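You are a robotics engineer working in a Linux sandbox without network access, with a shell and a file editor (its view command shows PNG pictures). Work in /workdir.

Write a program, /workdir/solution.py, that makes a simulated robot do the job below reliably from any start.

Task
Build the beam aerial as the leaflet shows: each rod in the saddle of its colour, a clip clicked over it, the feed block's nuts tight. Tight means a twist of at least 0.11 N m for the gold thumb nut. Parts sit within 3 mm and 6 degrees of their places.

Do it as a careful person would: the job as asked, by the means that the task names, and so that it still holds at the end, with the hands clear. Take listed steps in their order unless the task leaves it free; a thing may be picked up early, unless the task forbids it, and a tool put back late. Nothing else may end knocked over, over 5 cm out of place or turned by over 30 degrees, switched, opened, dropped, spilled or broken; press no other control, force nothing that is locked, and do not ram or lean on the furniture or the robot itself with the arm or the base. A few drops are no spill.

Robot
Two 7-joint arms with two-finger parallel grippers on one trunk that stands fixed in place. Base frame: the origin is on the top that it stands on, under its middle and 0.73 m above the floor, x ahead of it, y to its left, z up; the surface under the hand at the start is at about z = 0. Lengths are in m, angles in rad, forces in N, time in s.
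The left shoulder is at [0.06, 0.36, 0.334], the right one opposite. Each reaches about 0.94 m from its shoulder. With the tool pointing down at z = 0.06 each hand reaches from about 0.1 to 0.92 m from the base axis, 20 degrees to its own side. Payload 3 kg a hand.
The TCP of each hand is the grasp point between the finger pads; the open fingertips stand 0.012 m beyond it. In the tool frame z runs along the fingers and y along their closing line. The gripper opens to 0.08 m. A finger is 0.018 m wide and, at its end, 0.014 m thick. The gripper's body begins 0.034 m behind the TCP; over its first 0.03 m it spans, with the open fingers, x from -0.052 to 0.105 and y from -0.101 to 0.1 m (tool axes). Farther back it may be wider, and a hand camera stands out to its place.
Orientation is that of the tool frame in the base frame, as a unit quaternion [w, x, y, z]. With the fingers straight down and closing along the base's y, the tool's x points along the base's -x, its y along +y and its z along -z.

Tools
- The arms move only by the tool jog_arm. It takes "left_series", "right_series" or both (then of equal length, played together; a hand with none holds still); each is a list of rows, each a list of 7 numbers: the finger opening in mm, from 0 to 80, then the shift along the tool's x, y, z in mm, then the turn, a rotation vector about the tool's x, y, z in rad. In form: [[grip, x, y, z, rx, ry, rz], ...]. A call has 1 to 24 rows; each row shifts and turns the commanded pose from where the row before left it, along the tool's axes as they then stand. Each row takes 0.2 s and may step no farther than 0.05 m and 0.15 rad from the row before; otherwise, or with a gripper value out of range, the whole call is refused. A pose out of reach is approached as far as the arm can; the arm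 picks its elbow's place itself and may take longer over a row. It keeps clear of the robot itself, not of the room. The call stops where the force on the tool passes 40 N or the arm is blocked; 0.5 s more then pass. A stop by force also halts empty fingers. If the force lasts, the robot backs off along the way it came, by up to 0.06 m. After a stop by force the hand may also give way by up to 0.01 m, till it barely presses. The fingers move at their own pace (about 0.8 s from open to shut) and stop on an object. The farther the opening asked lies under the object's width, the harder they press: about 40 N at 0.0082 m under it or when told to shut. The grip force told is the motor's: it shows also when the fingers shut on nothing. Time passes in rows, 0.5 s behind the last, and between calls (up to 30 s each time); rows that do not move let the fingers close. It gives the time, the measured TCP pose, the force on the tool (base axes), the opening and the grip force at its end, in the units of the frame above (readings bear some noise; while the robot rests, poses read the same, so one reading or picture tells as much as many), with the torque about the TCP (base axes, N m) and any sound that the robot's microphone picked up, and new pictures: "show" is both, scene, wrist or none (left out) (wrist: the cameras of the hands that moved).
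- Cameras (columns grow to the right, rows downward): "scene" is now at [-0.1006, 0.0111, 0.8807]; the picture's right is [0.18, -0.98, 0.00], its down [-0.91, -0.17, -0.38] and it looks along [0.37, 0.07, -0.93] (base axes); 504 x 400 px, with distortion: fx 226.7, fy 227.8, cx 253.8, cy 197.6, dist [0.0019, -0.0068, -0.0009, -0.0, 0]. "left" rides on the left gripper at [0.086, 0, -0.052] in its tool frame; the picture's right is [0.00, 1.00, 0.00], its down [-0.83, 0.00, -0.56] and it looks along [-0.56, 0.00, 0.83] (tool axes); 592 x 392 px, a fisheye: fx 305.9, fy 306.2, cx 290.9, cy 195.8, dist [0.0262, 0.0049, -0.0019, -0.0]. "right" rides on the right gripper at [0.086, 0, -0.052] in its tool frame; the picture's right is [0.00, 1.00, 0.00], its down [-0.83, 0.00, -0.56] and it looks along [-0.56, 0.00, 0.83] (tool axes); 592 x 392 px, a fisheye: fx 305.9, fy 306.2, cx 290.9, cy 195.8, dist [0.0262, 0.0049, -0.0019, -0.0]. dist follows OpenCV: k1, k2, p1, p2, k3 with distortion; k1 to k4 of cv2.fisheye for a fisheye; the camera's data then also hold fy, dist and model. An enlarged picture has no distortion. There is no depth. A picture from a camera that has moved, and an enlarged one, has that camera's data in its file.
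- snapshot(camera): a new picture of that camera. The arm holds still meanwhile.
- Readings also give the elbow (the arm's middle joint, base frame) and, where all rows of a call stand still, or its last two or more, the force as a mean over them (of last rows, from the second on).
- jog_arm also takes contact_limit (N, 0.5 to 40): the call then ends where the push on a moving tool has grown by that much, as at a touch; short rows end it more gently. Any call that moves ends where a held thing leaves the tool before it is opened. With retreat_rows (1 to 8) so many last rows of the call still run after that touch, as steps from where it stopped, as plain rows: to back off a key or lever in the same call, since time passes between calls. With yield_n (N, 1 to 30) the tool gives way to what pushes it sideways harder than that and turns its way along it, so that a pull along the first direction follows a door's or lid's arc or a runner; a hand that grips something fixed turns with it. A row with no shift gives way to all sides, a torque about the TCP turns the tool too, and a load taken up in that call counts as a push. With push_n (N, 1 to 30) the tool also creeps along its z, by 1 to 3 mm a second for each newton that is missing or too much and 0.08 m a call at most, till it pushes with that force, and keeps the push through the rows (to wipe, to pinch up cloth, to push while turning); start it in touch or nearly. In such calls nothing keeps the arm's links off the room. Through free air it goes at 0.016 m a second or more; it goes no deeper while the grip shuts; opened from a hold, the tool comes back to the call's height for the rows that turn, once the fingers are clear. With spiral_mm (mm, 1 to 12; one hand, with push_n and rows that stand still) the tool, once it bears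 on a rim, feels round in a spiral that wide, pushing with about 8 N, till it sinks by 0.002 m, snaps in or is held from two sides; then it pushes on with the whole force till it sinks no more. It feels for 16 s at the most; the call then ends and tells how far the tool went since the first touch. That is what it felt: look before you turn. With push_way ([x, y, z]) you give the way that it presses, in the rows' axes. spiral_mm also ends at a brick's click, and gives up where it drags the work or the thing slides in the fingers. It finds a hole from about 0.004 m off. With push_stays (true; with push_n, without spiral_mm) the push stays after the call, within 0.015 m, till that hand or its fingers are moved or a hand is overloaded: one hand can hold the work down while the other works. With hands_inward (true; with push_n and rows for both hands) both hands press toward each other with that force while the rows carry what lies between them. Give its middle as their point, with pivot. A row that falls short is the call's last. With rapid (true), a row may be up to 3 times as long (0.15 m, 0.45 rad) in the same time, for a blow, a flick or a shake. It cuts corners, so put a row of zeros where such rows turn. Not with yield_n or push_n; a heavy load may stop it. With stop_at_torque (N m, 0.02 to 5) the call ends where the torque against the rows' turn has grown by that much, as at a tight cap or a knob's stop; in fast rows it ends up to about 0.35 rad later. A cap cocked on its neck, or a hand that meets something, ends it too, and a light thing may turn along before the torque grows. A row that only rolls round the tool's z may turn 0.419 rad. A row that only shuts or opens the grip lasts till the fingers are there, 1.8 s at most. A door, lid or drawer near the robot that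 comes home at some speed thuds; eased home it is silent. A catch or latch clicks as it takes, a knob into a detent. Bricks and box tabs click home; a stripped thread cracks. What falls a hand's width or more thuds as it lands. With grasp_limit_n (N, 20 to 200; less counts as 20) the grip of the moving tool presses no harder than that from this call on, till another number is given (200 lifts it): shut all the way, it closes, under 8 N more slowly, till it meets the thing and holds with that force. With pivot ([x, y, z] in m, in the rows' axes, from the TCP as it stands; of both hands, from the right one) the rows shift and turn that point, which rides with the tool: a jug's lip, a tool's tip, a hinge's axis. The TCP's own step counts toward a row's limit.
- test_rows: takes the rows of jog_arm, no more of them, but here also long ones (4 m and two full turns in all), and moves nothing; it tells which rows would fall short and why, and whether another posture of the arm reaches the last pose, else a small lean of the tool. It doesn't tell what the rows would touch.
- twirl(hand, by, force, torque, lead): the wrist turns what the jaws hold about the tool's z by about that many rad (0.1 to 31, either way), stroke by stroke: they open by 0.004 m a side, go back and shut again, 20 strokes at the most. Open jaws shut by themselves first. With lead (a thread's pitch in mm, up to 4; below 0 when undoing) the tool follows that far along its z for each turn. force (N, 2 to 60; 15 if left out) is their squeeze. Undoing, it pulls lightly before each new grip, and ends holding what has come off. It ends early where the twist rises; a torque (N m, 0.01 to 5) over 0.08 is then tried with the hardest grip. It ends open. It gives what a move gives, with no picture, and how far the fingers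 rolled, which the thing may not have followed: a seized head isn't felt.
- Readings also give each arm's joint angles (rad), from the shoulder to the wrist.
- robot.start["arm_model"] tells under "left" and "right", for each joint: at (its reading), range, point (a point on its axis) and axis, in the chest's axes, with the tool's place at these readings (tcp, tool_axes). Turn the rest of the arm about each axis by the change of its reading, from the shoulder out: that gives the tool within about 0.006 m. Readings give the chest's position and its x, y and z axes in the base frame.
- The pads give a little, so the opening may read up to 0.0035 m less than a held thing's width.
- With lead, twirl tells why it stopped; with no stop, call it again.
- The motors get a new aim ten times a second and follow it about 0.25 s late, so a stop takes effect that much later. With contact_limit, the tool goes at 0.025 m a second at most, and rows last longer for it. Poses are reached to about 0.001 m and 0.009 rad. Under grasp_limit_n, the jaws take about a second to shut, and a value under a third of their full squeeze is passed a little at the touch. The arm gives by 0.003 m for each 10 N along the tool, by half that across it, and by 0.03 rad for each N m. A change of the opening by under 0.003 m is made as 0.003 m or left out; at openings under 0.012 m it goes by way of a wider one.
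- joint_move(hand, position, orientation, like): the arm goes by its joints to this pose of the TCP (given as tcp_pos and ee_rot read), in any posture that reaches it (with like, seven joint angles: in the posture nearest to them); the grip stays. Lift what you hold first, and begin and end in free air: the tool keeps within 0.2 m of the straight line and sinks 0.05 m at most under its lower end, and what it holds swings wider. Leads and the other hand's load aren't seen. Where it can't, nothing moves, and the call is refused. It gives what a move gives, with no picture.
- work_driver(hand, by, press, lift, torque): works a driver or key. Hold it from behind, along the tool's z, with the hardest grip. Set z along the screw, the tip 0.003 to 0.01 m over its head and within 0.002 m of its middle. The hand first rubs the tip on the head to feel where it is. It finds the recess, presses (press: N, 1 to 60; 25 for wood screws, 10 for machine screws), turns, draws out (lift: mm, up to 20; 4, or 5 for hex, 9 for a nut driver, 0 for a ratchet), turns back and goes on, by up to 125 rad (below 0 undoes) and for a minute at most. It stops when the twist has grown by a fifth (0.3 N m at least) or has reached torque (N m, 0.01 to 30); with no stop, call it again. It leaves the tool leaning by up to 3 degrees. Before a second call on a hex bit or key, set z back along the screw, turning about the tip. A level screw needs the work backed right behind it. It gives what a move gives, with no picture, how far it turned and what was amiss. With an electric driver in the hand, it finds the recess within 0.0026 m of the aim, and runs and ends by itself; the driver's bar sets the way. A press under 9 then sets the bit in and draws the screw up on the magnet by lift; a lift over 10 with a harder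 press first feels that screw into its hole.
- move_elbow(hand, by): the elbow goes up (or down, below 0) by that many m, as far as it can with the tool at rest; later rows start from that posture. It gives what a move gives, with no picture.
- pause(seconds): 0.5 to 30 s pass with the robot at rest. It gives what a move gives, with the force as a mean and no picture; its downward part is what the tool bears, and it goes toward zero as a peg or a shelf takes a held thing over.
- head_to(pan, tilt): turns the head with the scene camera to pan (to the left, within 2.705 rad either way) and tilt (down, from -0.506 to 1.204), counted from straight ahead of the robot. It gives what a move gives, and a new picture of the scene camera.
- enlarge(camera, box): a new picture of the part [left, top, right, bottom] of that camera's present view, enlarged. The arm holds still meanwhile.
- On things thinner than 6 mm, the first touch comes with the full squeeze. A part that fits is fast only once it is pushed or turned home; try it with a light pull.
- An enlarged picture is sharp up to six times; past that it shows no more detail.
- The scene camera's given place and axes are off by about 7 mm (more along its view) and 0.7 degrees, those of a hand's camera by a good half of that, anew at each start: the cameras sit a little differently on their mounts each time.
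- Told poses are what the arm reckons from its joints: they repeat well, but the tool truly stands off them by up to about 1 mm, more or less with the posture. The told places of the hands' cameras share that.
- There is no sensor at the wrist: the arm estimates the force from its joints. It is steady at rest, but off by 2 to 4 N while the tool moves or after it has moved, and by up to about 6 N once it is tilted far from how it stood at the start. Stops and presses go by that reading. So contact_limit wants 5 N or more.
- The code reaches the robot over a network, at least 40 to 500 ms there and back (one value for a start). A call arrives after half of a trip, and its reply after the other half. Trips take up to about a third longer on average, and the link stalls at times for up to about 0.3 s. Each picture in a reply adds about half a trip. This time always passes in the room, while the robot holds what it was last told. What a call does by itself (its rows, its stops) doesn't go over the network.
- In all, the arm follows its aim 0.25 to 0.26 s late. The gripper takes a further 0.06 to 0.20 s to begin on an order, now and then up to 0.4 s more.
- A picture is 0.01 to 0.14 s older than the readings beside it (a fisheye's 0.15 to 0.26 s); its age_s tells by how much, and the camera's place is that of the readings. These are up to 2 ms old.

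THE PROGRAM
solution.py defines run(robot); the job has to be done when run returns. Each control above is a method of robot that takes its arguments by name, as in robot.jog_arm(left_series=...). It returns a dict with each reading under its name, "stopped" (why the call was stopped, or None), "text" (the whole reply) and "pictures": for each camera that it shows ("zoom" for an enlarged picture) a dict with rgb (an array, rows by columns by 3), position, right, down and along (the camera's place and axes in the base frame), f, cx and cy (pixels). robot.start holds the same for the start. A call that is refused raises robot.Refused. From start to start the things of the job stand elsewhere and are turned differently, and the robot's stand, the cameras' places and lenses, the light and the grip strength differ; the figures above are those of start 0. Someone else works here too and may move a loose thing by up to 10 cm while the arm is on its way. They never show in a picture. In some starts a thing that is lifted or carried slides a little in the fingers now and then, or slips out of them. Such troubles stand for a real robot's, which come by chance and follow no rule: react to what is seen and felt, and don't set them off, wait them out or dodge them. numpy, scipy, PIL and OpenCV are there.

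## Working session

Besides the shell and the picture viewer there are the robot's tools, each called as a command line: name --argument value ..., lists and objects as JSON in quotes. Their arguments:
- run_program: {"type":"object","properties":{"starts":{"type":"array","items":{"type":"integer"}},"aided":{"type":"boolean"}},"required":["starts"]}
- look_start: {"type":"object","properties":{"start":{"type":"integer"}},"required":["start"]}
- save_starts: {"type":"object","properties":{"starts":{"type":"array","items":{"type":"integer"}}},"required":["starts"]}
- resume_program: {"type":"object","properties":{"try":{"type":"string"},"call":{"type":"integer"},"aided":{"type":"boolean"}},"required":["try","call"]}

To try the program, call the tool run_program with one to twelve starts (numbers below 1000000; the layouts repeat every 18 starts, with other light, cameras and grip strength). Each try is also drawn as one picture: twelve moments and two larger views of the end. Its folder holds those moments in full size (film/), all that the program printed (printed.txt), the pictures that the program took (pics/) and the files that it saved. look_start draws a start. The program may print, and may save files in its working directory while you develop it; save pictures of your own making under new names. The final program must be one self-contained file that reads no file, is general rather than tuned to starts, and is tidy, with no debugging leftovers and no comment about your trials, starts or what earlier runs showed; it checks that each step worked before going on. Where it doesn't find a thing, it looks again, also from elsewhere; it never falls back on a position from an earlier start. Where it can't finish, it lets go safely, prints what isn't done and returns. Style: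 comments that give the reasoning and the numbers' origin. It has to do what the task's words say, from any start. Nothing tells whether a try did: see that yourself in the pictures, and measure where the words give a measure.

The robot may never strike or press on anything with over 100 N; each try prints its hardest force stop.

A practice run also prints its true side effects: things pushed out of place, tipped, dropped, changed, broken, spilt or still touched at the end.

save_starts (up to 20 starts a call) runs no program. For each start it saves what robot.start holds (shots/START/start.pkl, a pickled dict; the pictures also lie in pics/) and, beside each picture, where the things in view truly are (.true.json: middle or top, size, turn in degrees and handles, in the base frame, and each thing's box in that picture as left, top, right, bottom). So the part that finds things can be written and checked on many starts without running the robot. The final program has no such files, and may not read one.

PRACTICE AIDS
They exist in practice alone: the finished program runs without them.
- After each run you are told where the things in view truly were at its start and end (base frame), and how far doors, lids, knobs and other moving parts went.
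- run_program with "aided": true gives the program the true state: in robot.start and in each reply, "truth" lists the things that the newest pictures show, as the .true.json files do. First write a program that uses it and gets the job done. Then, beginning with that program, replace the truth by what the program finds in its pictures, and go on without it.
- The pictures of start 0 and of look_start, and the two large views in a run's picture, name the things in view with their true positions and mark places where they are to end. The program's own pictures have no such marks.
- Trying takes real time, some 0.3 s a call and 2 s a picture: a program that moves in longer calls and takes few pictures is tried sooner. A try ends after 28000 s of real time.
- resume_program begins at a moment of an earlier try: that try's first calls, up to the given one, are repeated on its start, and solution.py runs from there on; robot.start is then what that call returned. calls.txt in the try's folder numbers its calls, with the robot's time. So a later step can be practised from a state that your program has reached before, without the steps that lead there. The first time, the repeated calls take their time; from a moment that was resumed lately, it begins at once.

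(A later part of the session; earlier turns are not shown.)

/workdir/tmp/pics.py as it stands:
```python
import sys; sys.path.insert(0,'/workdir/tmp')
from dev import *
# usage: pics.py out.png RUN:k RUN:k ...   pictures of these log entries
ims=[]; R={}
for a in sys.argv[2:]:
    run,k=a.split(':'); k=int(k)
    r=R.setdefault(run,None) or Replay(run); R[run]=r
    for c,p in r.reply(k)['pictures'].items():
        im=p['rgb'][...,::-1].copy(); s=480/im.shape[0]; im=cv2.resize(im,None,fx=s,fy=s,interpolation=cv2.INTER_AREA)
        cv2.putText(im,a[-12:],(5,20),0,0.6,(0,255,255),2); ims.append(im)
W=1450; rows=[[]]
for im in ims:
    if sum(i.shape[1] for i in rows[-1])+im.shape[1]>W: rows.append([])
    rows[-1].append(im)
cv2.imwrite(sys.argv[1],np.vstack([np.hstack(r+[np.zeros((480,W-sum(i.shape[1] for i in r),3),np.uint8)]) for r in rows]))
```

run_program --starts '[1000,1001,1002,1003,1004,1005,1006,1007,1008,1009,1010,1011]'

```text
start 1000: the program ran to its end; ended at 17 s after 8 calls; force stops 0; side effects: none; picture: runs/028_start1000/film.png
truly, at the start (base frame, m): red aerial rod middle [0.477, 0.09, 0.007], turned 165.0 degrees; orange aerial rod middle [0.475, -0.469, 0.007], turned -3.0 degrees; yellow aerial rod middle [0.152, -0.207, 0.007], turned -72.0 degrees; green aerial rod middle [0.153, 0.118, 0.007], turned -37.0 degrees; blue aerial rod middle [0.287, -0.457, 0.007], turned 135.0 degrees; purple aerial rod middle [0.44, 0.339, 0.007], turned 160.0 degrees; black feed block middle [0.354, -0.095, 0.007], turned -135.0 degrees; white saddle clip middle [0.135, -0.001, 0.008], turned 155.0 degrees; white saddle clip middle [0.537, 0.016, 0.008], turned -82.0 degrees; white saddle clip middle [0.227, -0.045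, 0.008], turned 0.0 degrees; white saddle clip middle [0.441, -0.262, 0.008], turned -2.0 degrees; white saddle clip middle [0.245, -0.271, 0.008], turned -143.0 degrees; white saddle clip middle [0.348, 0.07, 0.008], turned -83.0 degrees; gold thumb nut middle [0.485, -0.141, 0.007], turned -89.0 degrees; gold thumb nut middle [0.297, 0.124, 0.007], turned -60.0 degrees; aerial leaflet middle [0.677, -0.03, 0.133], turned -90.0 degrees
truly, at the end (base frame, m): red aerial rod middle [0.477, 0.09, 0.007], turned 165.0 degrees; orange aerial rod middle [0.475, -0.469, 0.007], turned -3.0 degrees; yellow aerial rod middle [0.152, -0.207, 0.007], turned -72.0 degrees; green aerial rod middle [0.153, 0.118, 0.007], turned -37.0 degrees; blue aerial rod middle [0.287, -0.457, 0.007], turned 135.0 degrees; purple aerial rod middle [0.44, 0.339, 0.007], turned 160.0 degrees; black feed block middle [0.354, -0.095, 0.007], turned -135.0 degrees; white saddle clip middle [0.135, -0.001, 0.008], turned 155.0 degrees; white saddle clip middle [0.537, 0.016, 0.008], turned -82.0 degrees; white saddle clip middle [0.227, -0.045, 0.008], turned 0.0 degrees; white saddle clip middle [0.441, -0.262, 0.008], turned -2.0 degrees; white saddle clip middle [0.245, -0.271, 0.008], turned -143.0 degrees; white saddle clip middle [0.348, 0.07, 0.008], turned -83.0 degrees; gold thumb nut middle [0.485, -0.141, 0.007], turned -89.0 degrees; gold thumb nut middle [0.297, 0.124, 0.007], turned -60.0 degrees

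start 1001: the program ran to its end; ended at 67 s after 39 calls; force stops 0; side effects: none; picture: runs/028_start1001/film.png
truly, at the start (base frame, m): red aerial rod middle [0.184, -0.029, 0.007], turned -6.0 degrees; orange aerial rod middle [0.54, -0.583, 0.007], turned -54.0 degrees; yellow aerial rod middle [0.156, -0.564, 0.007], turned -18.0 degrees; green aerial rod middle [0.427, 0.231, 0.007], turned -144.0 degrees; blue aerial rod middle [0.272, -0.4, 0.007], turned 43.0 degrees; purple aerial rod middle [0.487, -0.005, 0.007], turned 118.0 degrees; black feed block middle [0.474, -0.214, 0.007], turned -151.0 degrees; white saddle clip middle [0.248, -0.21, 0.008], turned 44.0 degrees; white saddle clip middle [0.282, -0.153, 0.008], turned 58.0 degrees; white saddle clip middle [0.35, -0.141, 0.008], turned 83.0 degrees; white saddle clip middle [0.284, -0.254, 0.008], turned 8.0 degrees; white saddle clip middle [0.345, -0.565, 0.008], turned -172.0 degrees; white saddle clip middle [0.262, -0.297, 0.008], turned -28.0 degrees; gold thumb nut middle [0.389, -0.496, 0.007], turned 167.0 degrees; gold thumb nut middle [0.479, -0.353, 0.007], turned 87.0 degrees; aerial leaflet middle [0.678, -0.197, 0.133], turned -90.0 degrees
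truly, at the end (base frame, m): red aerial rod middle [0.184, -0.029, 0.007], turned -6.0 degrees; orange aerial rod middle [0.54, -0.583, 0.007], turned -54.0 degrees; yellow aerial rod middle [0.156, -0.564, 0.007], turned -18.0 degrees; green aerial rod middle [0.427, 0.231, 0.007], turned -144.0 degrees; blue aerial rod middle [0.272, -0.4, 0.007], turned 43.0 degrees; purple aerial rod middle [0.487, -0.005, 0.007], turned 118.0 degrees; black feed block middle [0.474, -0.214, 0.007], turned -151.0 degrees; white saddle clip middle [0.248, -0.21, 0.008], turned 44.0 degrees; white saddle clip middle [0.282, -0.153, 0.008], turned 58.0 degrees; white saddle clip middle [0.35, -0.141, 0.008], turned 83.0 degrees; white saddle clip middle [0.284, -0.254, 0.008], turned 8.0 degrees; white saddle clip middle [0.345, -0.565, 0.008], turned -172.0 degrees; white saddle clip middle [0.262, -0.297, 0.008], turned -28.0 degrees; gold thumb nut middle [0.389, -0.496, 0.007], turned 167.0 degrees; gold thumb nut middle [0.479, -0.353, 0.007], turned 87.0 degrees

start 1002: the program ran to its end; ended at 1362 s after 570 calls; force stops 0; side effects: none; picture: runs/028_start1002/film.png
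truly, at the start (base frame, m): red aerial rod middle [0.141, 0.133, 0.007], turned 152.0 degrees; orange aerial rod middle [0.248, -0.447, 0.007], turned -14.0 degrees; yellow aerial rod middle [0.226, -0.007, 0.007], turned 4.0 degrees; green aerial rod middle [0.363, 0.297, 0.007], turned 90.0 degrees; blue aerial rod middle [0.453, -0.363, 0.007], turned 45.0 degrees; purple aerial rod middle [0.333, 0.217, 0.007], turned -110.0 degrees; black feed block middle [0.405, 0.053, 0.007], turned 151.0 degrees; white saddle clip middle [0.435, -0.085, 0.008], turned -8.0 degrees; white saddle clip middle [0.143, -0.111, 0.008], turned -177.0 degrees; white saddle clip middle [0.235, -0.21, 0.008], turned -122.0 degrees; white saddle clip middle [0.383, -0.1, 0.008], turned 154.0 degrees; white saddle clip middle [0.241, -0.131, 0.008], turned 110.0 degrees; white saddle clip middle [0.239, -0.297, 0.008], turned 177.0 degrees; gold thumb nut middle [0.147, 0.0, 0.007], turned -56.0 degrees; gold thumb nut middle [0.457, -0.276, 0.007], turned 109.0 degrees; aerial leaflet middle [0.616, 0.008, 0.133], turned -91.0 degrees
truly, at the end (base frame, m): red aerial rod middle [0.33, 0.185, 0.061], turned 90.0 degrees; orange aerial rod middle [0.33, 0.025, 0.061], turned 90.0 degrees; yellow aerial rod middle [0.33, -0.042, 0.061], turned -90.0 degrees; green aerial rod middle [0.33, -0.109, 0.061], turned 87.0 degrees; blue aerial rod middle [0.33, -0.176, 0.061], turned 90.0 degrees; purple aerial rod middle [0.33, -0.243, 0.061], turned -90.0 degrees; black feed block middle [0.33, 0.104, 0.059], turned 90.0 degrees; white saddle clip middle [0.33, -0.176, 0.062], turned -90.0 degrees; white saddle clip middle [0.33, -0.243, 0.062], turned 90.0 degrees; white saddle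 clip middle [0.33, 0.185, 0.062], turned -90.0 degrees; white saddle clip middle [0.33, -0.042, 0.062], turned -90.0 degrees; white saddle clip middle [0.33, -0.109, 0.062], turned -90.0 degrees; white saddle clip middle [0.33, 0.025, 0.062], turned -90.0 degrees; gold thumb nut middle [0.33, 0.083, 0.072], turned -84.0 degrees; gold thumb nut middle [0.33, 0.127, 0.072], turned 88.0 degrees

start 1003: the program ran to its end; ended at 1243 s after 543 calls; force stops 0; side effects: none; picture: runs/028_start1003/film.png
truly, at the start (base frame, m): red aerial rod middle [0.537, 0.372, 0.007], turned -140.0 degrees; orange aerial rod middle [0.144, -0.111, 0.007], turned 40.0 degrees; yellow aerial rod middle [0.22, -0.215, 0.007], turned 154.0 degrees; green aerial rod middle [0.512, 0.522, 0.007], turned -131.0 degrees; blue aerial rod middle [0.022, 0.156, 0.007], turned -37.0 degrees; purple aerial rod middle [0.536, 0.153, 0.007], turned -164.0 degrees; black feed block middle [0.337, -0.022, 0.007], turned -44.0 degrees; white saddle clip middle [0.675, 0.376, 0.008], turned -35.0 degrees; white saddle clip middle [0.31, 0.177, 0.008], turned 63.0 degrees; white saddle clip middle [0.446, 0.147, 0.008], turned -44.0 degrees; white saddle clip middle [0.359, 0.201, 0.008], turned -120.0 degrees; white saddle clip middle [0.039, -0.136, 0.008], turned 3.0 degrees; white saddle clip middle [0.242, -0.101, 0.008], turned 145.0 degrees; gold thumb nut middle [0.165, 0.233, 0.007], turned 13.0 degrees; gold thumb nut middle [0.453, -0.034, 0.007], turned -30.0 degrees; aerial leaflet middle [0.563, -0.111, 0.133], turned -135.0 degrees
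truly, at the end (base frame, m): red aerial rod middle [0.505, 0.251, 0.061], turned -135.0 degrees; orange aerial rod middle [0.392, 0.138, 0.061], turned 45.0 degrees; yellow aerial rod middle [0.345, 0.09, 0.061], turned -138.0 degrees; green aerial rod middle [0.298, 0.043, 0.061], turned -135.0 degrees; blue aerial rod middle [0.25, -0.004, 0.061], turned 45.0 degrees; purple aerial rod middle [0.203, -0.052, 0.061], turned 45.0 degrees; black feed block middle [0.449, 0.194, 0.059], turned 44.0 degrees; white saddle clip middle [0.345, 0.09, 0.062], turned -135.0 degrees; white saddle clip middle [0.392, 0.138, 0.062], turned 45.0 degrees; white saddle clip middle [0.298, 0.043, 0.062], turned -135.0 degrees; white saddle clip middle [0.506, 0.251, 0.062], turned -135.0 degrees; white saddle clip middle [0.203, -0.052, 0.062], turned -135.0 degrees; white saddle clip middle [0.25, -0.004, 0.062], turned 45.0 degrees; gold thumb nut middle [0.433, 0.179, 0.072], turned 54.0 degrees; gold thumb nut middle [0.465, 0.21, 0.072], turned -72.0 degrees

start 1004: the program ran to its end; ended at 1403 s after 549 calls; force stops 0; side effects: none; picture: runs/028_start1004/film.png
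truly, at the start (base frame, m): red aerial rod middle [0.365, 0.233, 0.007], turned -87.0 degrees; orange aerial rod middle [0.257, -0.454, 0.007], turned 84.0 degrees; yellow aerial rod middle [0.533, -0.449, 0.007], turned 61.0 degrees; green aerial rod middle [0.354, 0.381, 0.007], turned -21.0 degrees; blue aerial rod middle [0.26, -0.113, 0.007], turned 39.0 degrees; purple aerial rod middle [0.248, 0.118, 0.007], turned 36.0 degrees; black feed block middle [0.45, 0.101, 0.007], turned -150.0 degrees; white saddle clip middle [0.481, -0.116, 0.008], turned -105.0 degrees; white saddle clip middle [0.335, 0.177, 0.008], turned -60.0 degrees; white saddle clip middle [0.188, -0.262, 0.008], turned 161.0 degrees; white saddle clip middle [0.195, -0.314, 0.008], turned 153.0 degrees; white saddle clip middle [0.341, -0.053, 0.008], turned 9.0 degrees; white saddle clip middle [0.3, -0.236, 0.008], turned -179.0 degrees; gold thumb nut middle [0.443, -0.336, 0.007], turned -119.0 degrees; gold thumb nut middle [0.513, -0.198, 0.007], turned -150.0 degrees; aerial leaflet middle [0.646, -0.056, 0.133], turned -92.0 degrees
truly, at the end (base frame, m): red aerial rod middle [0.38, 0.135, 0.061], turned -90.0 degrees; orange aerial rod middle [0.38, -0.025, 0.061], turned 90.0 degrees; yellow aerial rod middle [0.38, -0.092, 0.061], turned 90.0 degrees; green aerial rod middle [0.38, -0.159, 0.061], turned -90.0 degrees; blue aerial rod middle [0.38, -0.226, 0.061], turned 88.0 degrees; purple aerial rod middle [0.38, -0.293, 0.061], turned -90.0 degrees; black feed block middle [0.38, 0.056, 0.059], turned -90.0 degrees; white saddle clip middle [0.38, -0.226, 0.062], turned -90.0 degrees; white saddle clip middle [0.38, -0.293, 0.062], turned 90.0 degrees; white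 saddle clip middle [0.38, -0.025, 0.062], turned -90.0 degrees; white saddle clip middle [0.38, -0.092, 0.062], turned -90.0 degrees; white saddle clip middle [0.38, -0.159, 0.062], turned 90.0 degrees; white saddle clip middle [0.38, 0.135, 0.062], turned 90.0 degrees; gold thumb nut middle [0.38, 0.033, 0.072], turned -114.0 degrees; gold thumb nut middle [0.38, 0.077, 0.072], turned 178.0 degrees

start 1005: the program ran to its end; ended at 1239 s after 528 calls; force stops 0; side effects: none; picture: runs/028_start1005/film.png
truly, at the start (base frame, m): red aerial rod middle [0.414, 0.123, 0.007], turned 1.0 degrees; orange aerial rod middle [0.317, -0.367, 0.007], turned -180.0 degrees; yellow aerial rod middle [0.442, -0.276, 0.007], turned -179.0 degrees; green aerial rod middle [0.351, 0.357, 0.007], turned 130.0 degrees; blue aerial rod middle [0.245, -0.642, 0.007], turned 37.0 degrees; purple aerial rod middle [0.317, 0.146, 0.007], turned -71.0 degrees; black feed block middle [0.46, -0.096, 0.007], turned 26.0 degrees; white saddle clip middle [0.333, -0.198, 0.008], turned 177.0 degrees; white saddle clip middle [0.13, 0.012, 0.008], turned 29.0 degrees; white saddle clip middle [0.494, 0.05, 0.008], turned -116.0 degrees; white saddle clip middle [0.359, -0.479, 0.008], turned 106.0 degrees; white saddle clip middle [0.297, -0.054, 0.008], turned 109.0 degrees; white saddle clip middle [0.265, -0.423, 0.008], turned 25.0 degrees; gold thumb nut middle [0.513, -0.479, 0.007], turned 12.0 degrees; gold thumb nut middle [0.592, -0.573, 0.007], turned 31.0 degrees; aerial leaflet middle [0.677, -0.18, 0.133], turned -90.0 degrees
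truly, at the end (base frame, m): red aerial rod middle [0.38, 0.035, 0.061], turned -90.0 degrees; orange aerial rod middle [0.38, -0.125, 0.061], turned -90.0 degrees; yellow aerial rod middle [0.38, -0.192, 0.061], turned -90.0 degrees; green aerial rod middle [0.381, -0.259, 0.061], turned 90.0 degrees; blue aerial rod middle [0.38, -0.326, 0.061], turned 87.0 degrees; purple aerial rod middle [0.38, -0.392, 0.061], turned -90.0 degrees; black feed block middle [0.38, -0.045, 0.059], turned -90.0 degrees; white saddle clip middle [0.38, -0.125, 0.062], turned -90.0 degrees; white saddle clip middle [0.38, -0.393, 0.062], turned 90.0 degrees; white saddle clip middle [0.38, -0.326, 0.062], turned -90.0 degrees; white saddle clip middle [0.38, -0.259, 0.062], turned -90.0 degrees; white saddle clip middle [0.38, 0.035, 0.062], turned 90.0 degrees; white saddle clip middle [0.38, -0.192, 0.062], turned 90.0 degrees; gold thumb nut middle [0.38, -0.067, 0.072], turned 45.0 degrees

start 1006: the program ran to its end; ended at 1460 s after 634 calls; force stops 0; side effects: none; picture: runs/028_start1006/film.png
truly, at the start (base frame, m): red aerial rod middle [0.469, 0.399, 0.007], turned 60.0 degrees; orange aerial rod middle [0.214, -0.422, 0.007], turned -170.0 degrees; yellow aerial rod middle [0.477, -0.378, 0.007], turned -173.0 degrees; green aerial rod middle [0.414, 0.038, 0.007], turned 126.0 degrees; blue aerial rod middle [0.388, -0.349, 0.007], turned -136.0 degrees; purple aerial rod middle [0.469, 0.218, 0.007], turned 146.0 degrees; black feed block middle [0.362, -0.14, 0.007], turned -99.0 degrees; white saddle clip middle [0.303, 0.232, 0.008], turned 5.0 degrees; white saddle clip middle [0.226, 0.211, 0.008], turned 73.0 degrees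; white saddle clip middle [0.035, -0.195, 0.008], turned -56.0 degrees; white saddle clip middle [0.249, -0.122, 0.008], turned 91.0 degrees; white saddle clip middle [0.405, -0.468, 0.008], turned 59.0 degrees; gold thumb nut middle [0.481, -0.169, 0.007], turned 92.0 degrees; aerial leaflet middle [0.627, -0.08, 0.133], turned -90.0 degrees; tape measure middle [0.64, -0.56, 0.033], turned -120.0 degrees; masking tape middle [0.63, 0.42, 0.013], turned -90.0 degrees
truly, at the end (base frame, m): red aerial rod middle [0.33, 0.135, 0.061], turned 90.0 degrees; orange aerial rod middle [0.33, -0.025, 0.061], turned 90.0 degrees; yellow aerial rod middle [0.33, -0.092, 0.061], turned -90.0 degrees; green aerial rod middle [0.33, -0.159, 0.061], turned -92.0 degrees; blue aerial rod middle [0.331, -0.226, 0.061], turned -90.0 degrees; purple aerial rod middle [0.331, -0.293, 0.061], turned 90.0 degrees; black feed block middle [0.331, 0.056, 0.059], turned -90.0 degrees; white saddle clip middle [0.33, -0.293, 0.062], turned -90.0 degrees; white saddle clip middle [0.33, -0.226, 0.062], turned 90.0 degrees; white saddle clip middle [0.33, -0.159, 0.062], turned 90.0 degrees; white saddle clip middle [0.33, -0.092, 0.062], turned 89.0 degrees; white saddle clip middle [0.33, -0.025, 0.062], turned -90.0 degrees; white saddle clip middle [0.33, 0.135, 0.062], turned 90.0 degrees

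start 1007: the program ran to its end; ended at 1333 s after 555 calls; force stops 0; side effects: none; picture: runs/028_start1007/film.png
truly, at the start (base frame, m): red aerial rod middle [0.419, -0.044, 0.007], turned 7.0 degrees; orange aerial rod middle [0.457, -0.215, 0.007], turned 142.0 degrees; yellow aerial rod middle [0.258, -0.512, 0.007], turned -55.0 degrees; green aerial rod middle [0.551, 0.252, 0.007], turned -163.0 degrees; blue aerial rod middle [0.502, -0.386, 0.007], turned -13.0 degrees; purple aerial rod middle [0.19, 0.252, 0.007], turned 110.0 degrees; black feed block middle [0.525, -0.05, 0.007], turned 0.0 degrees; white saddle clip middle [0.285, -0.209, 0.008], turned -145.0 degrees; white saddle clip middle [0.309, -0.397, 0.008], turned -22.0 degrees; white saddle clip middle [0.191, -0.239, 0.008], turned 16.0 degrees; white saddle clip middle [0.278, -0.063, 0.008], turned 101.0 degrees; white saddle clip middle [0.227, -0.401, 0.008], turned -174.0 degrees; white saddle clip middle [0.324, -0.086, 0.008], turned -110.0 degrees; gold thumb nut middle [0.447, -0.372, 0.007], turned 34.0 degrees; gold thumb nut middle [0.579, -0.435, 0.007], turned -171.0 degrees; aerial leaflet middle [0.677, -0.08, 0.133], turned -90.0 degrees
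truly, at the end (base frame, m): red aerial rod middle [0.38, 0.135, 0.061], turned -90.0 degrees; orange aerial rod middle [0.38, -0.025, 0.061], turned -90.0 degrees; yellow aerial rod middle [0.38, -0.092, 0.061], turned 93.0 degrees; green aerial rod middle [0.38, -0.159, 0.061], turned 90.0 degrees; blue aerial rod middle [0.38, -0.226, 0.061], turned 90.0 degrees; purple aerial rod middle [0.38, -0.293, 0.061], turned 90.0 degrees; black feed block middle [0.381, 0.056, 0.059], turned 90.0 degrees; white saddle clip middle [0.38, 0.135, 0.062], turned -90.0 degrees; white saddle clip middle [0.38, -0.226, 0.062], turned 90.0 degrees; white saddle clip middle [0.38, -0.159, 0.062], turned -90.0 degrees; white saddle clip middle [0.38, -0.092, 0.062], turned -90.0 degrees; white saddle clip middle [0.38, -0.293, 0.062], turned -90.0 degrees; white saddle clip middle [0.38, -0.025, 0.062], turned -90.0 degrees; gold thumb nut middle [0.38, 0.077, 0.072], turned 92.0 degrees

start 1008: the program ran to its end; ended at 1377 s after 577 calls; force stops 0; side effects: none; picture: runs/028_start1008/film.png
truly, at the start (base frame, m): red aerial rod middle [0.312, 0.351, 0.007], turned 81.0 degrees; orange aerial rod middle [0.364, -0.305, 0.007], turned -81.0 degrees; yellow aerial rod middle [0.112, -0.225, 0.007], turned 120.0 degrees; green aerial rod middle [0.412, 0.516, 0.007], turned -46.0 degrees; blue aerial rod middle [0.201, -0.074, 0.007], turned 104.0 degrees; purple aerial rod middle [0.336, 0.187, 0.007], turned -174.0 degrees; black feed block middle [0.436, 0.117, 0.007], turned -23.0 degrees; white saddle clip middle [0.452, 0.314, 0.008], turned -174.0 degrees; white saddle clip middle [0.355, -0.019, 0.008], turned -165.0 degrees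; white saddle clip middle [0.227, 0.127, 0.008], turned -116.0 degrees; white saddle clip middle [0.504, -0.056, 0.008], turned -102.0 degrees; white saddle clip middle [0.267, -0.224, 0.008], turned -121.0 degrees; white saddle clip middle [0.266, -0.014, 0.008], turned -164.0 degrees; gold thumb nut middle [0.347, -0.065, 0.007], turned 148.0 degrees; gold thumb nut middle [0.246, 0.064, 0.007], turned 4.0 degrees; aerial leaflet middle [0.648, 0.03, 0.133], turned -92.0 degrees
truly, at the end (base frame, m): red aerial rod middle [0.38, 0.235, 0.061], turned 90.0 degrees; orange aerial rod middle [0.38, 0.075, 0.061], turned -90.0 degrees; yellow aerial rod middle [0.38, 0.008, 0.061], turned 87.0 degrees; green aerial rod middle [0.38, -0.059, 0.061], turned -90.0 degrees; blue aerial rod middle [0.38, -0.126, 0.061], turned 90.0 degrees; purple aerial rod middle [0.38, -0.193, 0.061], turned -90.0 degrees; black feed block middle [0.379, 0.155, 0.059], turned -90.0 degrees; white saddle clip middle [0.38, 0.235, 0.062], turned -90.0 degrees; white saddle clip middle [0.38, -0.126, 0.062], turned -90.0 degrees; white saddle clip middle [0.38, -0.193, 0.062], turned 90.0 degrees; white saddle clip middle [0.38, -0.059, 0.062], turned 90.0 degrees; white saddle clip middle [0.38, 0.075, 0.062], turned -90.0 degrees; white saddle clip middle [0.38, 0.008, 0.062], turned 90.0 degrees; gold thumb nut middle [0.38, 0.133, 0.072], turned 160.0 degrees; gold thumb nut middle [0.38, 0.177, 0.072], turned -46.0 degrees

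start 1009: the program ran to its end; ended at 1295 s after 542 calls; force stops 0; side effects: none; picture: runs/028_start1009/film.png
truly, at the start (base frame, m): red aerial rod middle [0.403, 0.483, 0.007], turned 82.0 degrees; orange aerial rod middle [0.34, -0.334, 0.007], turned 91.0 degrees; yellow aerial rod middle [0.213, -0.208, 0.007], turned 89.0 degrees; green aerial rod middle [0.309, 0.417, 0.007], turned 82.0 degrees; blue aerial rod middle [0.45, -0.225, 0.007], turned -23.0 degrees; purple aerial rod middle [0.183, 0.29, 0.007], turned -93.0 degrees; black feed block middle [0.469, 0.134, 0.007], turned -4.0 degrees; white saddle clip middle [0.241, -0.27, 0.008], turned 60.0 degrees; white saddle clip middle [0.085, 0.136, 0.008], turned 121.0 degrees; white saddle clip middle [0.367, 0.164, 0.008], turned -25.0 degrees; white saddle clip middle [0.42, -0.003, 0.008], turned 99.0 degrees; white saddle clip middle [0.209, -0.005, 0.008], turned 125.0 degrees; white saddle clip middle [0.305, -0.282, 0.008], turned 55.0 degrees; gold thumb nut middle [0.434, -0.062, 0.007], turned -151.0 degrees; gold thumb nut middle [0.272, 0.039, 0.007], turned -31.0 degrees; aerial leaflet middle [0.623, 0.003, 0.133], turned -91.0 degrees
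truly, at the end (base frame, m): red aerial rod middle [0.33, 0.235, 0.061], turned 90.0 degrees; orange aerial rod middle [0.33, 0.075, 0.061], turned 90.0 degrees; yellow aerial rod middle [0.33, 0.008, 0.061], turned 90.0 degrees; green aerial rod middle [0.33, -0.059, 0.061], turned 90.0 degrees; blue aerial rod middle [0.33, -0.126, 0.061], turned -90.0 degrees; purple aerial rod middle [0.33, -0.193, 0.061], turned -87.0 degrees; black feed block middle [0.33, 0.155, 0.059], turned 90.0 degrees; white saddle clip middle [0.33, -0.126, 0.062], turned 90.0 degrees; white saddle clip middle [0.33, 0.235, 0.062], turned -90.0 degrees; white saddle clip middle [0.33, 0.008, 0.062], turned 90.0 degrees; white saddle clip middle [0.33, -0.059, 0.062], turned 90.0 degrees; white saddle clip middle [0.33, -0.193, 0.062], turned 90.0 degrees; white saddle clip middle [0.33, 0.075, 0.062], turned 90.0 degrees

start 1010: the program ran to its end; ended at 1310 s after 558 calls; force stops 0; side effects: none; picture: runs/028_start1010/film.png
truly, at the start (base frame, m): red aerial rod middle [0.288, 0.298, 0.007], turned -80.0 degrees; orange aerial rod middle [0.448, -0.408, 0.007], turned -87.0 degrees; yellow aerial rod middle [0.347, -0.406, 0.007], turned 179.0 degrees; green aerial rod middle [0.215, 0.023, 0.007], turned 95.0 degrees; blue aerial rod middle [0.321, -0.189, 0.007], turned -159.0 degrees; purple aerial rod middle [0.293, 0.18, 0.007], turned -137.0 degrees; black feed block middle [0.464, 0.053, 0.007], turned -91.0 degrees; white saddle clip middle [0.421, -0.118, 0.008], turned -111.0 degrees; white saddle clip middle [0.135, -0.259, 0.008], turned -124.0 degrees; white saddle clip middle [0.199, -0.203, 0.008], turned 51.0 degrees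; white saddle clip middle [0.53, -0.308, 0.008], turned 10.0 degrees; white saddle clip middle [0.273, -0.29, 0.008], turned -102.0 degrees; gold thumb nut middle [0.343, -0.557, 0.007], turned -8.0 degrees; aerial leaflet middle [0.667, -0.076, 0.133], turned -92.0 degrees; tape measure middle [0.69, -0.56, 0.033], turned -120.0 degrees; masking tape middle [0.68, 0.42, 0.013], turned -90.0 degrees
truly, at the end (base frame, m): red aerial rod middle [0.38, 0.135, 0.061], turned -90.0 degrees; orange aerial rod middle [0.38, -0.025, 0.061], turned -93.0 degrees; yellow aerial rod middle [0.38, -0.092, 0.061], turned 90.0 degrees; green aerial rod middle [0.38, -0.159, 0.061], turned 90.0 degrees; blue aerial rod middle [0.38, -0.226, 0.061], turned -90.0 degrees; purple aerial rod middle [0.38, -0.293, 0.061], turned 90.0 degrees; black feed block middle [0.38, 0.056, 0.059], turned -90.0 degrees; white saddle clip middle [0.38, 0.135, 0.062], turned 90.0 degrees; white saddle clip middle [0.38, -0.293, 0.062], turned -90.0 degrees; white saddle clip middle [0.38, -0.092, 0.062], turned -90.0 degrees; white saddle clip middle [0.38, -0.226, 0.062], turned -90.0 degrees; white saddle clip middle [0.38, -0.025, 0.062], turned 90.0 degrees; white saddle clip middle [0.38, -0.159, 0.062], turned -91.0 degrees; gold thumb nut middle [0.38, 0.077, 0.072], turned -91.0 degrees; gold thumb nut middle [0.38, 0.033, 0.072], turned -3.0 degrees

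start 1011: the program ran to its end; ended at 1361 s after 550 calls; force stops 0; side effects: none; picture: runs/028_start1011/film.png
truly, at the start (base frame, m): red aerial rod middle [0.268, -0.103, 0.007], turned 13.0 degrees; orange aerial rod middle [0.393, -0.511, 0.007], turned -91.0 degrees; yellow aerial rod middle [0.246, -0.624, 0.007], turned 16.0 degrees; green aerial rod middle [0.473, 0.323, 0.007], turned -170.0 degrees; blue aerial rod middle [0.265, -0.246, 0.007], turned 92.0 degrees; purple aerial rod middle [0.526, 0.164, 0.007], turned 175.0 degrees; black feed block middle [0.425, -0.056, 0.007], turned 5.0 degrees; white saddle clip middle [0.347, -0.077, 0.008], turned 30.0 degrees; white saddle clip middle [0.31, 0.109, 0.008], turned 156.0 degrees; white saddle clip middle [0.112, -0.09, 0.008], turned 152.0 degrees; white saddle clip middle [0.416, 0.089, 0.008], turned -153.0 degrees; white saddle clip middle [0.273, 0.046, 0.008], turned 133.0 degrees; white saddle clip middle [0.323, -0.153, 0.008], turned 90.0 degrees; gold thumb nut middle [0.396, -0.46, 0.007], turned 16.0 degrees; gold thumb nut middle [0.225, -0.3, 0.007], turned 106.0 degrees; aerial leaflet middle [0.667, -0.231, 0.133], turned -89.0 degrees
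truly, at the end (base frame, m): red aerial rod middle [0.38, 0.035, 0.061], turned -90.0 degrees; orange aerial rod middle [0.38, -0.125, 0.061], turned 90.0 degrees; yellow aerial rod middle [0.38, -0.192, 0.061], turned 90.0 degrees; green aerial rod middle [0.38, -0.259, 0.061], turned 90.0 degrees; blue aerial rod middle [0.38, -0.326, 0.061], turned -88.0 degrees; purple aerial rod middle [0.38, -0.393, 0.061], turned 90.0 degrees; black feed block middle [0.38, -0.045, 0.059], turned -90.0 degrees; white saddle clip middle [0.38, -0.192, 0.062], turned 90.0 degrees; white saddle clip middle [0.38, -0.125, 0.062], turned 90.0 degrees; white saddle clip middle [0.38, -0.326, 0.062], turned 90.0 degrees; white saddle clip middle [0.38, 0.035, 0.062], turned -90.0 degrees; white saddle clip middle [0.38, -0.393, 0.062], turned 90.0 degrees; white saddle clip middle [0.38, -0.259, 0.062], turned -90.0 degrees; gold thumb nut middle [0.38, -0.023, 0.072], turned 23.0 degrees; gold thumb nut middle [0.38, -0.067, 0.072], turned 98.0 degrees
```

```bash
cd /workdir; for s in 1000 1001; do cut -c1-220 runs/028_start$s/out.txt | tail -22; done
```

```text
[8 17s] Stopped: the boom and the leaflet aren't to be seen
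[8 17s] Not done: feed block, thumb nut 1, thumb nut 2, red rod, orange rod, yellow rod, green rod, blue rod, purple rod, clip on the red rod, clip on the orange rod, clip on the yellow rod, clip on the green rod, clip o
[8 17s] memory MB 183
[39 67s] Stopped: the boom and the leaflet aren't to be seen
[39 67s] Not done: feed block, thumb nut 1, thumb nut 2, red rod, orange rod, yellow rod, green rod, blue rod, purple rod, clip on the red rod, clip on the orange rod, clip on the yellow rod, clip on the green rod, clip 
[39 67s] memory MB 288
```

```bash
cd /workdir; for d in runs/028_start10{02,03,04,05,06,07,08,09,10,11}; do echo "== $d"; grep -v "^\[[0-9]* [0-9]*s\]  \|MOVE\|examine\|grasp\|set down\|found\|doubt\|BUILT\|aloft\|final\|memory" $d/out.txt | cut -c1-120 | tr '\n' ';'; echo; grep final $d/out.txt | awk '{printf "%s %s %s; ", $4,$5,$NF}'; echo; done
```

```text
== runs/028_start1002
[90 199s] feed block: the jaws didn't shut on the part as they should;[91 199s] feed block: the clip part isn't where it was seen;[559 1351s] SKEWED green;[570 1358s] The aerial is built.;
red 0.85 -0.4; yellow 0.85 0.4; green 0.85 -2.3; blue 0.88 0.1; purple 0.85 0.1; orange 0.85 0.0; 
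== runs/028_start1003
[82 145s] feed block: no way for the left arm;[532 1232s] SKEWED yellow;[543 1240s] The aerial is built.;
red 0.81 -0.2; orange 0.82 0.2; yellow 0.83 -2.6; green 0.84 -0.1; blue 0.85 -0.1; purple 0.86 0.1; 
== runs/028_start1004
[88 204s] feed block: the jaws didn't shut on the part as they should;[89 204s] feed block: the block part isn't where it was seen;[538 1389s] SKEWED blue;[549 1397s] The aerial is built.;
red 0.88 0.4; yellow 0.87 0.3; green 0.84 0.1; blue 0.86 -2.2; purple 0.85 -0.2; orange 0.82 0.2; 
== runs/028_start1005
[477 1168s] clip on the purple rod: the part slipped out of the fingers;[517 1229s] SKEWED blue;[528 1236s] The aerial is built.;
red 0.85 0.3; orange 0.84 0.5; yellow 0.85 0.4; green 0.87 0.4; purple 0.87 0.4; blue 0.92 -2.4; 
== runs/028_start1006
[92 194s] thumb nut 1: the jaws didn't shut on the part as they should;[93 194s] thumb nut 1: the nut part isn't where it was seen;[102 208s] thumb nut 1: the part slipped out of the fingers;[137 402s] thumb nut 2: the nut part isn't where it was seen;[238 734s] green rod: the part slipped out of the fingers;[565 1341s] clip on the purple rod: the part slipped out of the fingers;[623 1449s] SKEWED green;[634 1457s] The aerial is built.;
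red 0.87 0.1; orange 0.85 0.3; yellow 0.87 -0.2; blue 0.86 0.3; purple 0.85 0.1; green 0.88 -2.2; 
== runs/028_start1007
[112 261s] thumb nut 1: the jaws didn't shut on the part as they should;[113 261s] thumb nut 1: the nut part isn't where it was seen;[546 1324s] SKEWED yellow;[555 1331s] The aerial is built.;
orange 0.87 0.3; green 0.86 0.1; blue 0.89 -0.0; purple 0.85 0.1; red 0.87 -0.0; yellow 0.88 2.6; 
== runs/028_start1008
[73 192s] feed block: the jaws didn't shut on the part as they should;[74 192s] feed block: the clip part isn't where it was seen;[83 212s] feed block: the part slipped out of the fingers;[566 1368s] SKEWED yellow;[577 1375s] The aerial is built.;
red 0.92 -0.3; orange 0.92 -0.2; yellow 0.92 -2.7; green 0.91 0.1; blue 0.9 0.1; purple 0.89 0.1; 
== runs/028_start1009
[59 150s] feed block: the jaws didn't shut on the part as they should;[153 633s] red rod: the part slipped out of the fingers;[531 1285s] SKEWED purple;[542 1292s] The aerial is built.;
orange 0.86 0.1; yellow 0.87 0.0; green 0.89 0.3; blue 0.86 -0.2; purple 0.86 2.7; red 0.87 -0.1; 
== runs/028_start1010
[547 1301s] SKEWED orange;[558 1308s] The aerial is built.;
red 0.87 -0.0; orange 0.87 -2.6; yellow 0.85 -0.2; green 0.85 0.2; blue 0.87 -0.1; purple 0.86 0.1; 
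== runs/028_start1011
[539 1350s] SKEWED blue;[550 1357s] The aerial is built.;
red 0.84 0.0; orange 0.87 -0.1; green 0.85 0.0; blue 0.87 2.5; purple 0.85 -0.1; yellow 0.86 0.2; 
```

```bash
cd /workdir/tmp; export OMP_NUM_THREADS=1; python3 showlog.py 028_start1000 | cut -c1-120; python3 showlog.py 028_start1001 28 40 | cut -c1-120; python3 pics.py o.png 028_start1000:0 028_start1000:4 028_start1001:0 028_start1001:36; sed -n 1,271p ../src/e_match.py
```

```text
[array([ 0.16, -0.02,  0.08,  1.98,  0.  ,  1.18,  0.24]), array([ 0.29,  0.07,  0.09,  1.99, -0.01,  1.08,  0.38])] [[0
1 left [0.492 0.642 0.559] [-0.62 -0.1   0.04  1.6   0.    1.64  0.12] (array([-0.5 , -0.1 , -0.07,  1.6 , -0.01,  1.64,
2 left [0.129 0.754 0.72 ] [-1.4  -0.18  0.    1.21  0.    2.11 -0.  ] (array([-1.33, -0.18, -0.05,  1.22, -0.01,  2.1 ,
3 right [ 0.527 -0.621  0.539] [-0.55 -0.06  0.04  1.6  -0.    1.59  0.19] (array([-0.53, -0.05,  0.02,  1.6 , -0.  ,  1
4 right [ 0.129 -0.754  0.72 ] [-1.4  -0.18  0.    1.21 -0.    2.11 -0.  ] (array([-1.33, -0.18, -0.05,  1.21, -0.01,  2
5 head_to {'pan': 0, 'tilt': 1.2}
6 head_to {'pan': 0, 'tilt': 1.2}
7 head_to {'pan': 0.5, 'tilt': 1.0}
8 head_to {'pan': -0.5, 'tilt': 1.0}
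28 head_to {'pan': 0, 'tilt': 1.2}
37 head_to {'pan': 0, 'tilt': 1.2}
38 head_to {'pan': 0.5, 'tilt': 1.0}
39 head_to {'pan': -0.5, 'tilt': 1.0}

# ----------------------------------------------------------------------------------------
# Finding shapes by their colours.
# ----------------------------------------------------------------------------------------

TABLE_RGB = np.array([140.0, 105.0, 75.0])  # the bench top in plain light


def table_colour(rgb):
    """The bench's colour in this picture: the densest cluster of colours near its brown."""
    logs = np.log(rgb[::6, ::6].reshape(-1, 3) + 5.0)
    mix = np.array([[1, -1, 0], [0, -1, 1], [0.05, 0.1, 0.05]])  # lightness counts little
    middle = np.log(TABLE_RGB + 5)
    for width in (0.12, 0.09, 0.06, 0.05, 0.04):
        weights = np.exp(-0.5 * (norm((logs - middle) @ mix.T) / width) ** 2) + 1e-12
        middle = weights @ logs / weights.sum()
    return np.exp(middle) - 5


def stuffs(view, table):
    """For each stuff a map, 0 to 1, of where the picture shows it. Scaling the bench to its
    plain colour takes out the camera's cast and exposure; the bench then has a hue of 28
    degrees and a saturation of 0.46, or down to 0.25 in the sun."""
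    scaled = cv2.GaussianBlur(view.rgb.astype(np.float32), (0, 0), 0.6) * (TABLE_RGB / table)
    hue, saturation, value = cv2.split(cv2.cvtColor(scaled.astype(np.float32), cv2.COLOR_RGB2HSV))
    value /= TABLE_RGB[0]
    # Where the camera is dazzled in all three colours, the scaling has only added a false tint.
    saturation *= ramp(view.rgb.min(2).astype(np.float32), 248, 230)

    def tint(middle, width, least):
        off = np.abs((hue - middle + 180) % 360 - 180)
        return (ramp(off, width + 4, width - 4) * ramp(saturation, least - 0.07, least + 0.07)
                * ramp(value, 0.12, 0.25))

    maps = {"red": tint(356, 16, 0.45), "orange": tint(27, 13, 0.66), "yellow": tint(52, 12, 0.45),
            "green": tint(115, 40, 0.3), "blue": tint(213, 20, 0.4), "purple": tint(282, 28, 0.33),
            "pale": ramp(saturation, 0.29, 0.17) * ramp(value, 0.45, 0.7),
            "black": ramp(saturation, 0.38, 0.26) * ramp(value, 0.85, 0.6)}
    # Steel takes on the light's colour, but keeps under half the saturation of the 0.1 m round it.
    zoom = 150 * view.eye[2] / view.f[0]
    coarse = cv2.resize((255 * saturation).astype(np.uint8), None, fx=zoom, fy=zoom, interpolation=cv2.INTER_AREA)
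    around = cv2.resize(cv2.medianBlur(coarse, 15), view.size).clip(72, 120) / 255
    maps["steel"] = ramp(saturation / around, 0.75, 0.5) * ramp(value, 0.4, 0.65)
    maps["gold"] = np.maximum(maps["yellow"], tint(33, 12, 0.68))
    maps["table"] = tint(28, 14, 0.2) * ramp(saturation, 0.68, 0.58)
    return maps


def covered(view, things, grown, capsules=((), (), ())):
    """A map of the pixels that the things and capsules cover, each grown by that many metres."""
    pieces = []
    for solids, T in things:
        for solid in solids:
            # Small solids by their corners; long ones are bent by the lens, so piece by piece.
            points = carry(T, solid.corners if solid.reach < 0.04 else solid.points[::5])
            along = points @ np.linalg.svd(points - points.mean(0), full_matrices=False)[2][0]
            pieces += [(points[(along >= start) & (along < start + 0.08)], grown + solid.radius)
                       for start in np.arange(along.min(), along.max(), 0.07)]
    ball = unit(np.array([p for p in itertools.product((-1, -0.4, 0.4, 1), repeat=3)]))
    for first, second, radius in zip(*capsules):
        centres = np.linspace(first, second, int(norm(second - first) / 0.06) + 2)
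        pieces += [(np.vstack([a + radius * ball, b + radius * ball]), grown)
                   for a, b in zip(centres, centres[1:])]
    mask = np.zeros(view.rgb.shape[:2], np.uint8)
    for points, rim in pieces:
        points = points[unit(points - view.eye) @ view.camera[:3, 2] > 0.2]
        if len(points) > 2:
            hull = cv2.convexHull(view.project(points).clip(-4000, 5000).astype(np.int32))
            width = 2 * rim * view.f[0] / norm(points - view.eye).mean()
            cv2.fillConvexPoly(mask, hull, 1)
            cv2.polylines(mask, [hull], True, 1, 1 + min(100, int(width)))
    return mask


def level_grid(centre, half, cell):
    steps = np.arange(-half, half + 1) * cell
    return np.stack(np.meshgrid(centre[0] + steps, centre[1] + steps, centre[2:]), -1)[:, :, 0]


def peaks(grid, share, least):
    """The places of a map's peaks, the highest first. Broad flat tops are left out: they are
    bigger things, such as the robot, the leaflet or the floor."""
    found = (share > least) & (share >= cv2.dilate(share, np.ones((11, 11), np.uint8)))
    found &= cv2.blur(share, (33, 33)) < 0.6 * share
    return grid[found][np.argsort(-share[found])]


def tops(hulls):
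    """The corners of the level top faces of some solids."""
    return [corners[corners[:, 2] > corners[:, 2].max() - 1.1 * MM] for corners in hulls]


class Patch:
    """A level square through a shape, on which it is tried in several poses and shifts."""

    def __init__(self, solids, poses, centre, slack, cell):
        self.poses, self.cell = [pose(centre) @ T for T in poses], cell
        self.centre = np.mean([T[:3, 3] for T in self.poses], 0)
        self.level = self.centre[2]
        # Seen at a slant, the shape covers up to half as much again.
        self.half = int(1.5 * max(norm(solid.middle) + solid.reach for solid in solids) / cell) + 6
        self.spare = int(slack / cell)
        self.grid = level_grid(self.centre, self.half + self.spare, cell)
        steps = range(-self.spare, self.spare + 1, 1 + self.spare // 9)
        self.moves = np.array(list(itertools.product(steps, repeat=2)))

    def index(self, points):
        return ((points - self.centre)[:, :2] / self.cell + self.half).clip(0, 2 * self.half)

    @staticmethod
    def stride(points):
        return 1 + len(points) // 160

    def cells(self, indices):
        """For each shift, where some of these cells (column, row) lie in the flattened grid."""
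        rows = np.array([1, len(self.grid)])
        return (indices[::self.stride(indices)] @ rows)[None] + ((self.moves + self.spare) @ rows)[:, None]

    def best(self, scores):
        table = np.array([scores(T) for T in self.poses])
        k, move = np.unravel_index(table.argmax(), table.shape)
        return float(table.max()), shift(*self.moves[move] * self.cell) @ self.poses[k]


class Survey:
    """A view's colour maps, less what known things hide, seen from above on level planes."""

    def __init__(self, view, table):
        self.view, self.table, self.blockers = view, table, []
        self.maps = {name: share.astype(np.float32) for name, share in stuffs(view, table).items()}
        self.maps["seen"] = np.ones(view.rgb.shape[:2], np.float32)

    def hide(self, things, grown, *capsules):
        self.blockers += things
        mask = covered(self.view, things, grown, *capsules) > 0
        for share in self.maps.values():
            share[mask] = 0

    def at(self, name, points):
        pixels = self.view.project(points).astype(np.float32)
        return cv2.remap(self.maps[name], pixels, None, cv2.INTER_LINEAR)

    def slants(self, grid):
        """For a grid on a level plane, the picture's edges as complex numbers: up to 1 in size,
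        at twice the angle of the edge's normal, so that dark to light counts as light to dark."""
        colours = self.view.profile(self.view.project(grid))
        down, right = np.gradient(colours, axis=(0, 1))
        change = 2 * (right + 1j * down)
        seen = cv2.erode(self.at("seen", grid), np.ones((3, 3), np.uint8))
        return seen * (change ** 2).sum(2) / ((np.abs(change) ** 2).sum(2) + EDGE ** 2)

    def plane(self, height, cell):
        eye = self.view.eye
        return level_grid([*eye[:2], height], int(min(0.9, 1.6 * (eye[2] - height)) / cell), cell)

    def blobs(self, name, height, size):
        """Places on the plane at that height round which a fair share of a patch of that size
        shows the stuff."""
        grid = self.plane(height, size / 8)
        return peaks(grid, cv2.GaussianBlur(self.at(name, grid), (0, 0), 3), 0.15)

    def knots(self, height):
        """Places where edges of many directions meet, as at a part but not at a shadow's rim."""
        grid = self.plane(height, 1.5 * MM)
        slants = self.slants(grid)
        total, real, imaginary = (cv2.GaussianBlur(part.astype(np.float32), (0, 0), 5)
                                  for part in (np.abs(slants), slants.real, slants.imag))
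        return peaks(grid, total - np.hypot(real, imaginary), 0.12)

    def onto(self, level, points):
        """Where the eye sees the points on the plane at that height."""
        rays = points - self.view.eye
        return self.view.eye + rays * ((level - self.view.eye[2]) / rays[:, 2:])

    def match(self, solids, poses, centre, slack, cell=MM):
        """Tries each pose, given about the centre, shifted level by up to slack. Gives the best
        with its score: 1 where each stuff fills its outline and ends there."""
        patch, rim = Patch(solids, poses, centre, slack, cell), np.ones((9, 9), np.uint8)
        names = sorted({solid.stuff for solid in solids} & set(self.maps))
        maps = {name: self.at(name, patch.grid).ravel() for name in [*names, "seen"]}

        def share(name, mask):
            cells = patch.cells(np.argwhere(mask)[:, ::-1])
            seen = maps["seen"][cells].sum(1)
            return maps[name][cells].sum(1) / (seen + 1), seen / max(1, cells.shape[1])

        def filled(hulls):
            mask = np.zeros((2 * patch.half + 1,) * 2, np.uint8)
            for corners in hulls:
                outline = (8 * patch.index(self.onto(patch.level, corners))).astype(np.int32)
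                cv2.fillConvexPoly(mask, cv2.convexHull(outline), 1, shift=3)
            return mask

        def scores(T):
            score = 0
            for name in names:
                hulls = [carry(T, solid.hull) for solid in solids if solid.stuff == name]
                whole = filled(hulls)
                # Steel mirrors the bench in its sides, so only its top faces are sure to be pale.
                mask = filled(tops(hulls)) if name == "steel" else whole
                (inside, seen), (outside, _) = share(name, mask), share(name, cv2.dilate(whole, rim) - whole)
                # What is mostly hidden can't vouch for much.
                score += (inside - outside) * ramp(seen, 0.1, 0.6) / len(names)
            return score

        return patch.best(scores)

    def trace(self, solids, poses, centre, slack):
        """As match, but scored by the edges alone. These last where the sun bleaches a colour
        or a face lies in deep shade."""
        patch = Patch(solids, poses, centre, slack, MM)
        slants, shown = self.slants(patch.grid).ravel(), self.at("seen", patch.grid).ravel()

        def scores(T):
            points, along = edges_from(self.view.eye, solids, T)[:2]
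            here, ahead = (self.onto(patch.level, carry(T, points + k * MM * along)) for k in (0, 1))
            normals = np.exp(-2j * bearing((ahead - here).T))[::patch.stride(points)]
            cells = patch.cells(np.rint(patch.index(here)).astype(int))
            seen = shown[cells].mean(1)
            return -(slants[cells] * normals).real.mean(1) / (seen + 0.01) * ramp(seen, 0.1, 0.6)

        return patch.best(scores)

    def shares(self, solids, T, names):
        """For each of the stuffs, the share of the solids' picture that shows it."""
        inside = covered(self.view, [(solids, T)], 0) > 0
        return [self.maps[name][inside].sum() / (self.maps["seen"][inside].sum() + 1) for name in names]

    def on_bench(self, solids, T):
        """Whether it is mostly the bench that shows from 3 to 12 mm round the solids."""
        inner, outer = (covered(self.view, [(solids, T)], width * MM) for width in (3, 12))
        return self.maps["table"][outer > inner].sum() > 0.5 * self.maps["seen"][outer > inner].sum()


def coloured_spots(glimpses, colour, things, grid):
    """The middles of the lumps in a spatial grid that show a colour from two or more sides, other
    than on the known things. Where a view shows the bench, there is nothing in the air."""
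    alike = [([solid for solid in solids if solid.stuff == colour], T) for solids, T in things]
    points = grid.reshape(-1, grid.shape[2], 3)
    votes, sights, empty = 0, 0, False
    for view, table in glimpses:
        survey = Survey(view, table)
        blur = 2 * MM * view.f[0] / view.eye[2]  # The cameras agree to about 2 mm.
        strange = survey.maps[colour] * (1 - covered(view, alike, 2 * MM))
        survey.maps[colour] = cv2.GaussianBlur(strange, (0, 0), blur)
        own = survey.at(colour, points)
        votes += own > 0.2
        sights += (own > 0.2)[..., None] * unit(points - view.eye)
        empty |= (own < 0.05) & (survey.at("table", points) > 0.5)
    # Lines of sight that are 14 degrees apart fix a place well enough.
    filled = (norm(sights) < np.cos(7 * DEG) * votes) & ~empty
    labels, count = ndimage.label(filled.reshape(grid.shape[:3]), np.ones((3, 3, 3)))
    weights = 3.0 ** votes.reshape(labels.shape)
    return [np.average(grid[labels == k], 0, weights[labels == k]) for k in range(1, min(count, 40) + 1)]


def find_boom(survey):
    """The boom's pose and a score, from the row of its six coloured saddles."""
    spots = np.array([[x * MM, 0, 0.05] for x in SADDLE_X.values()])
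    best = 0.0, None
    for colour in ("green", "blue", "purple", "red"):
        for blob in survey.blobs(colour, 0.05, 0.03)[:6]:
            poses = np.array([pose(blob * [1, 1, 0], (0, 0, yaw)) @ shift(-SADDLE_X[colour] * MM)
                              for yaw in np.arange(0, 360, 1.5) * DEG])
            patch = np.array(list(itertools.product((-8, 0, 8), (-8, 0, 8), (0,)))) * MM
            score = np.mean([survey.at(name, np.einsum("nij,pj->npi", poses[:, :3, :3], spot + patch)
                                       + poses[:, None, :3, 3]).mean(1)
                             for name, spot in zip(COLOURS, spots)], 0)
            if score.max() > best[0]:
                best = score.max(), poses[score.argmax()]
    return best
```

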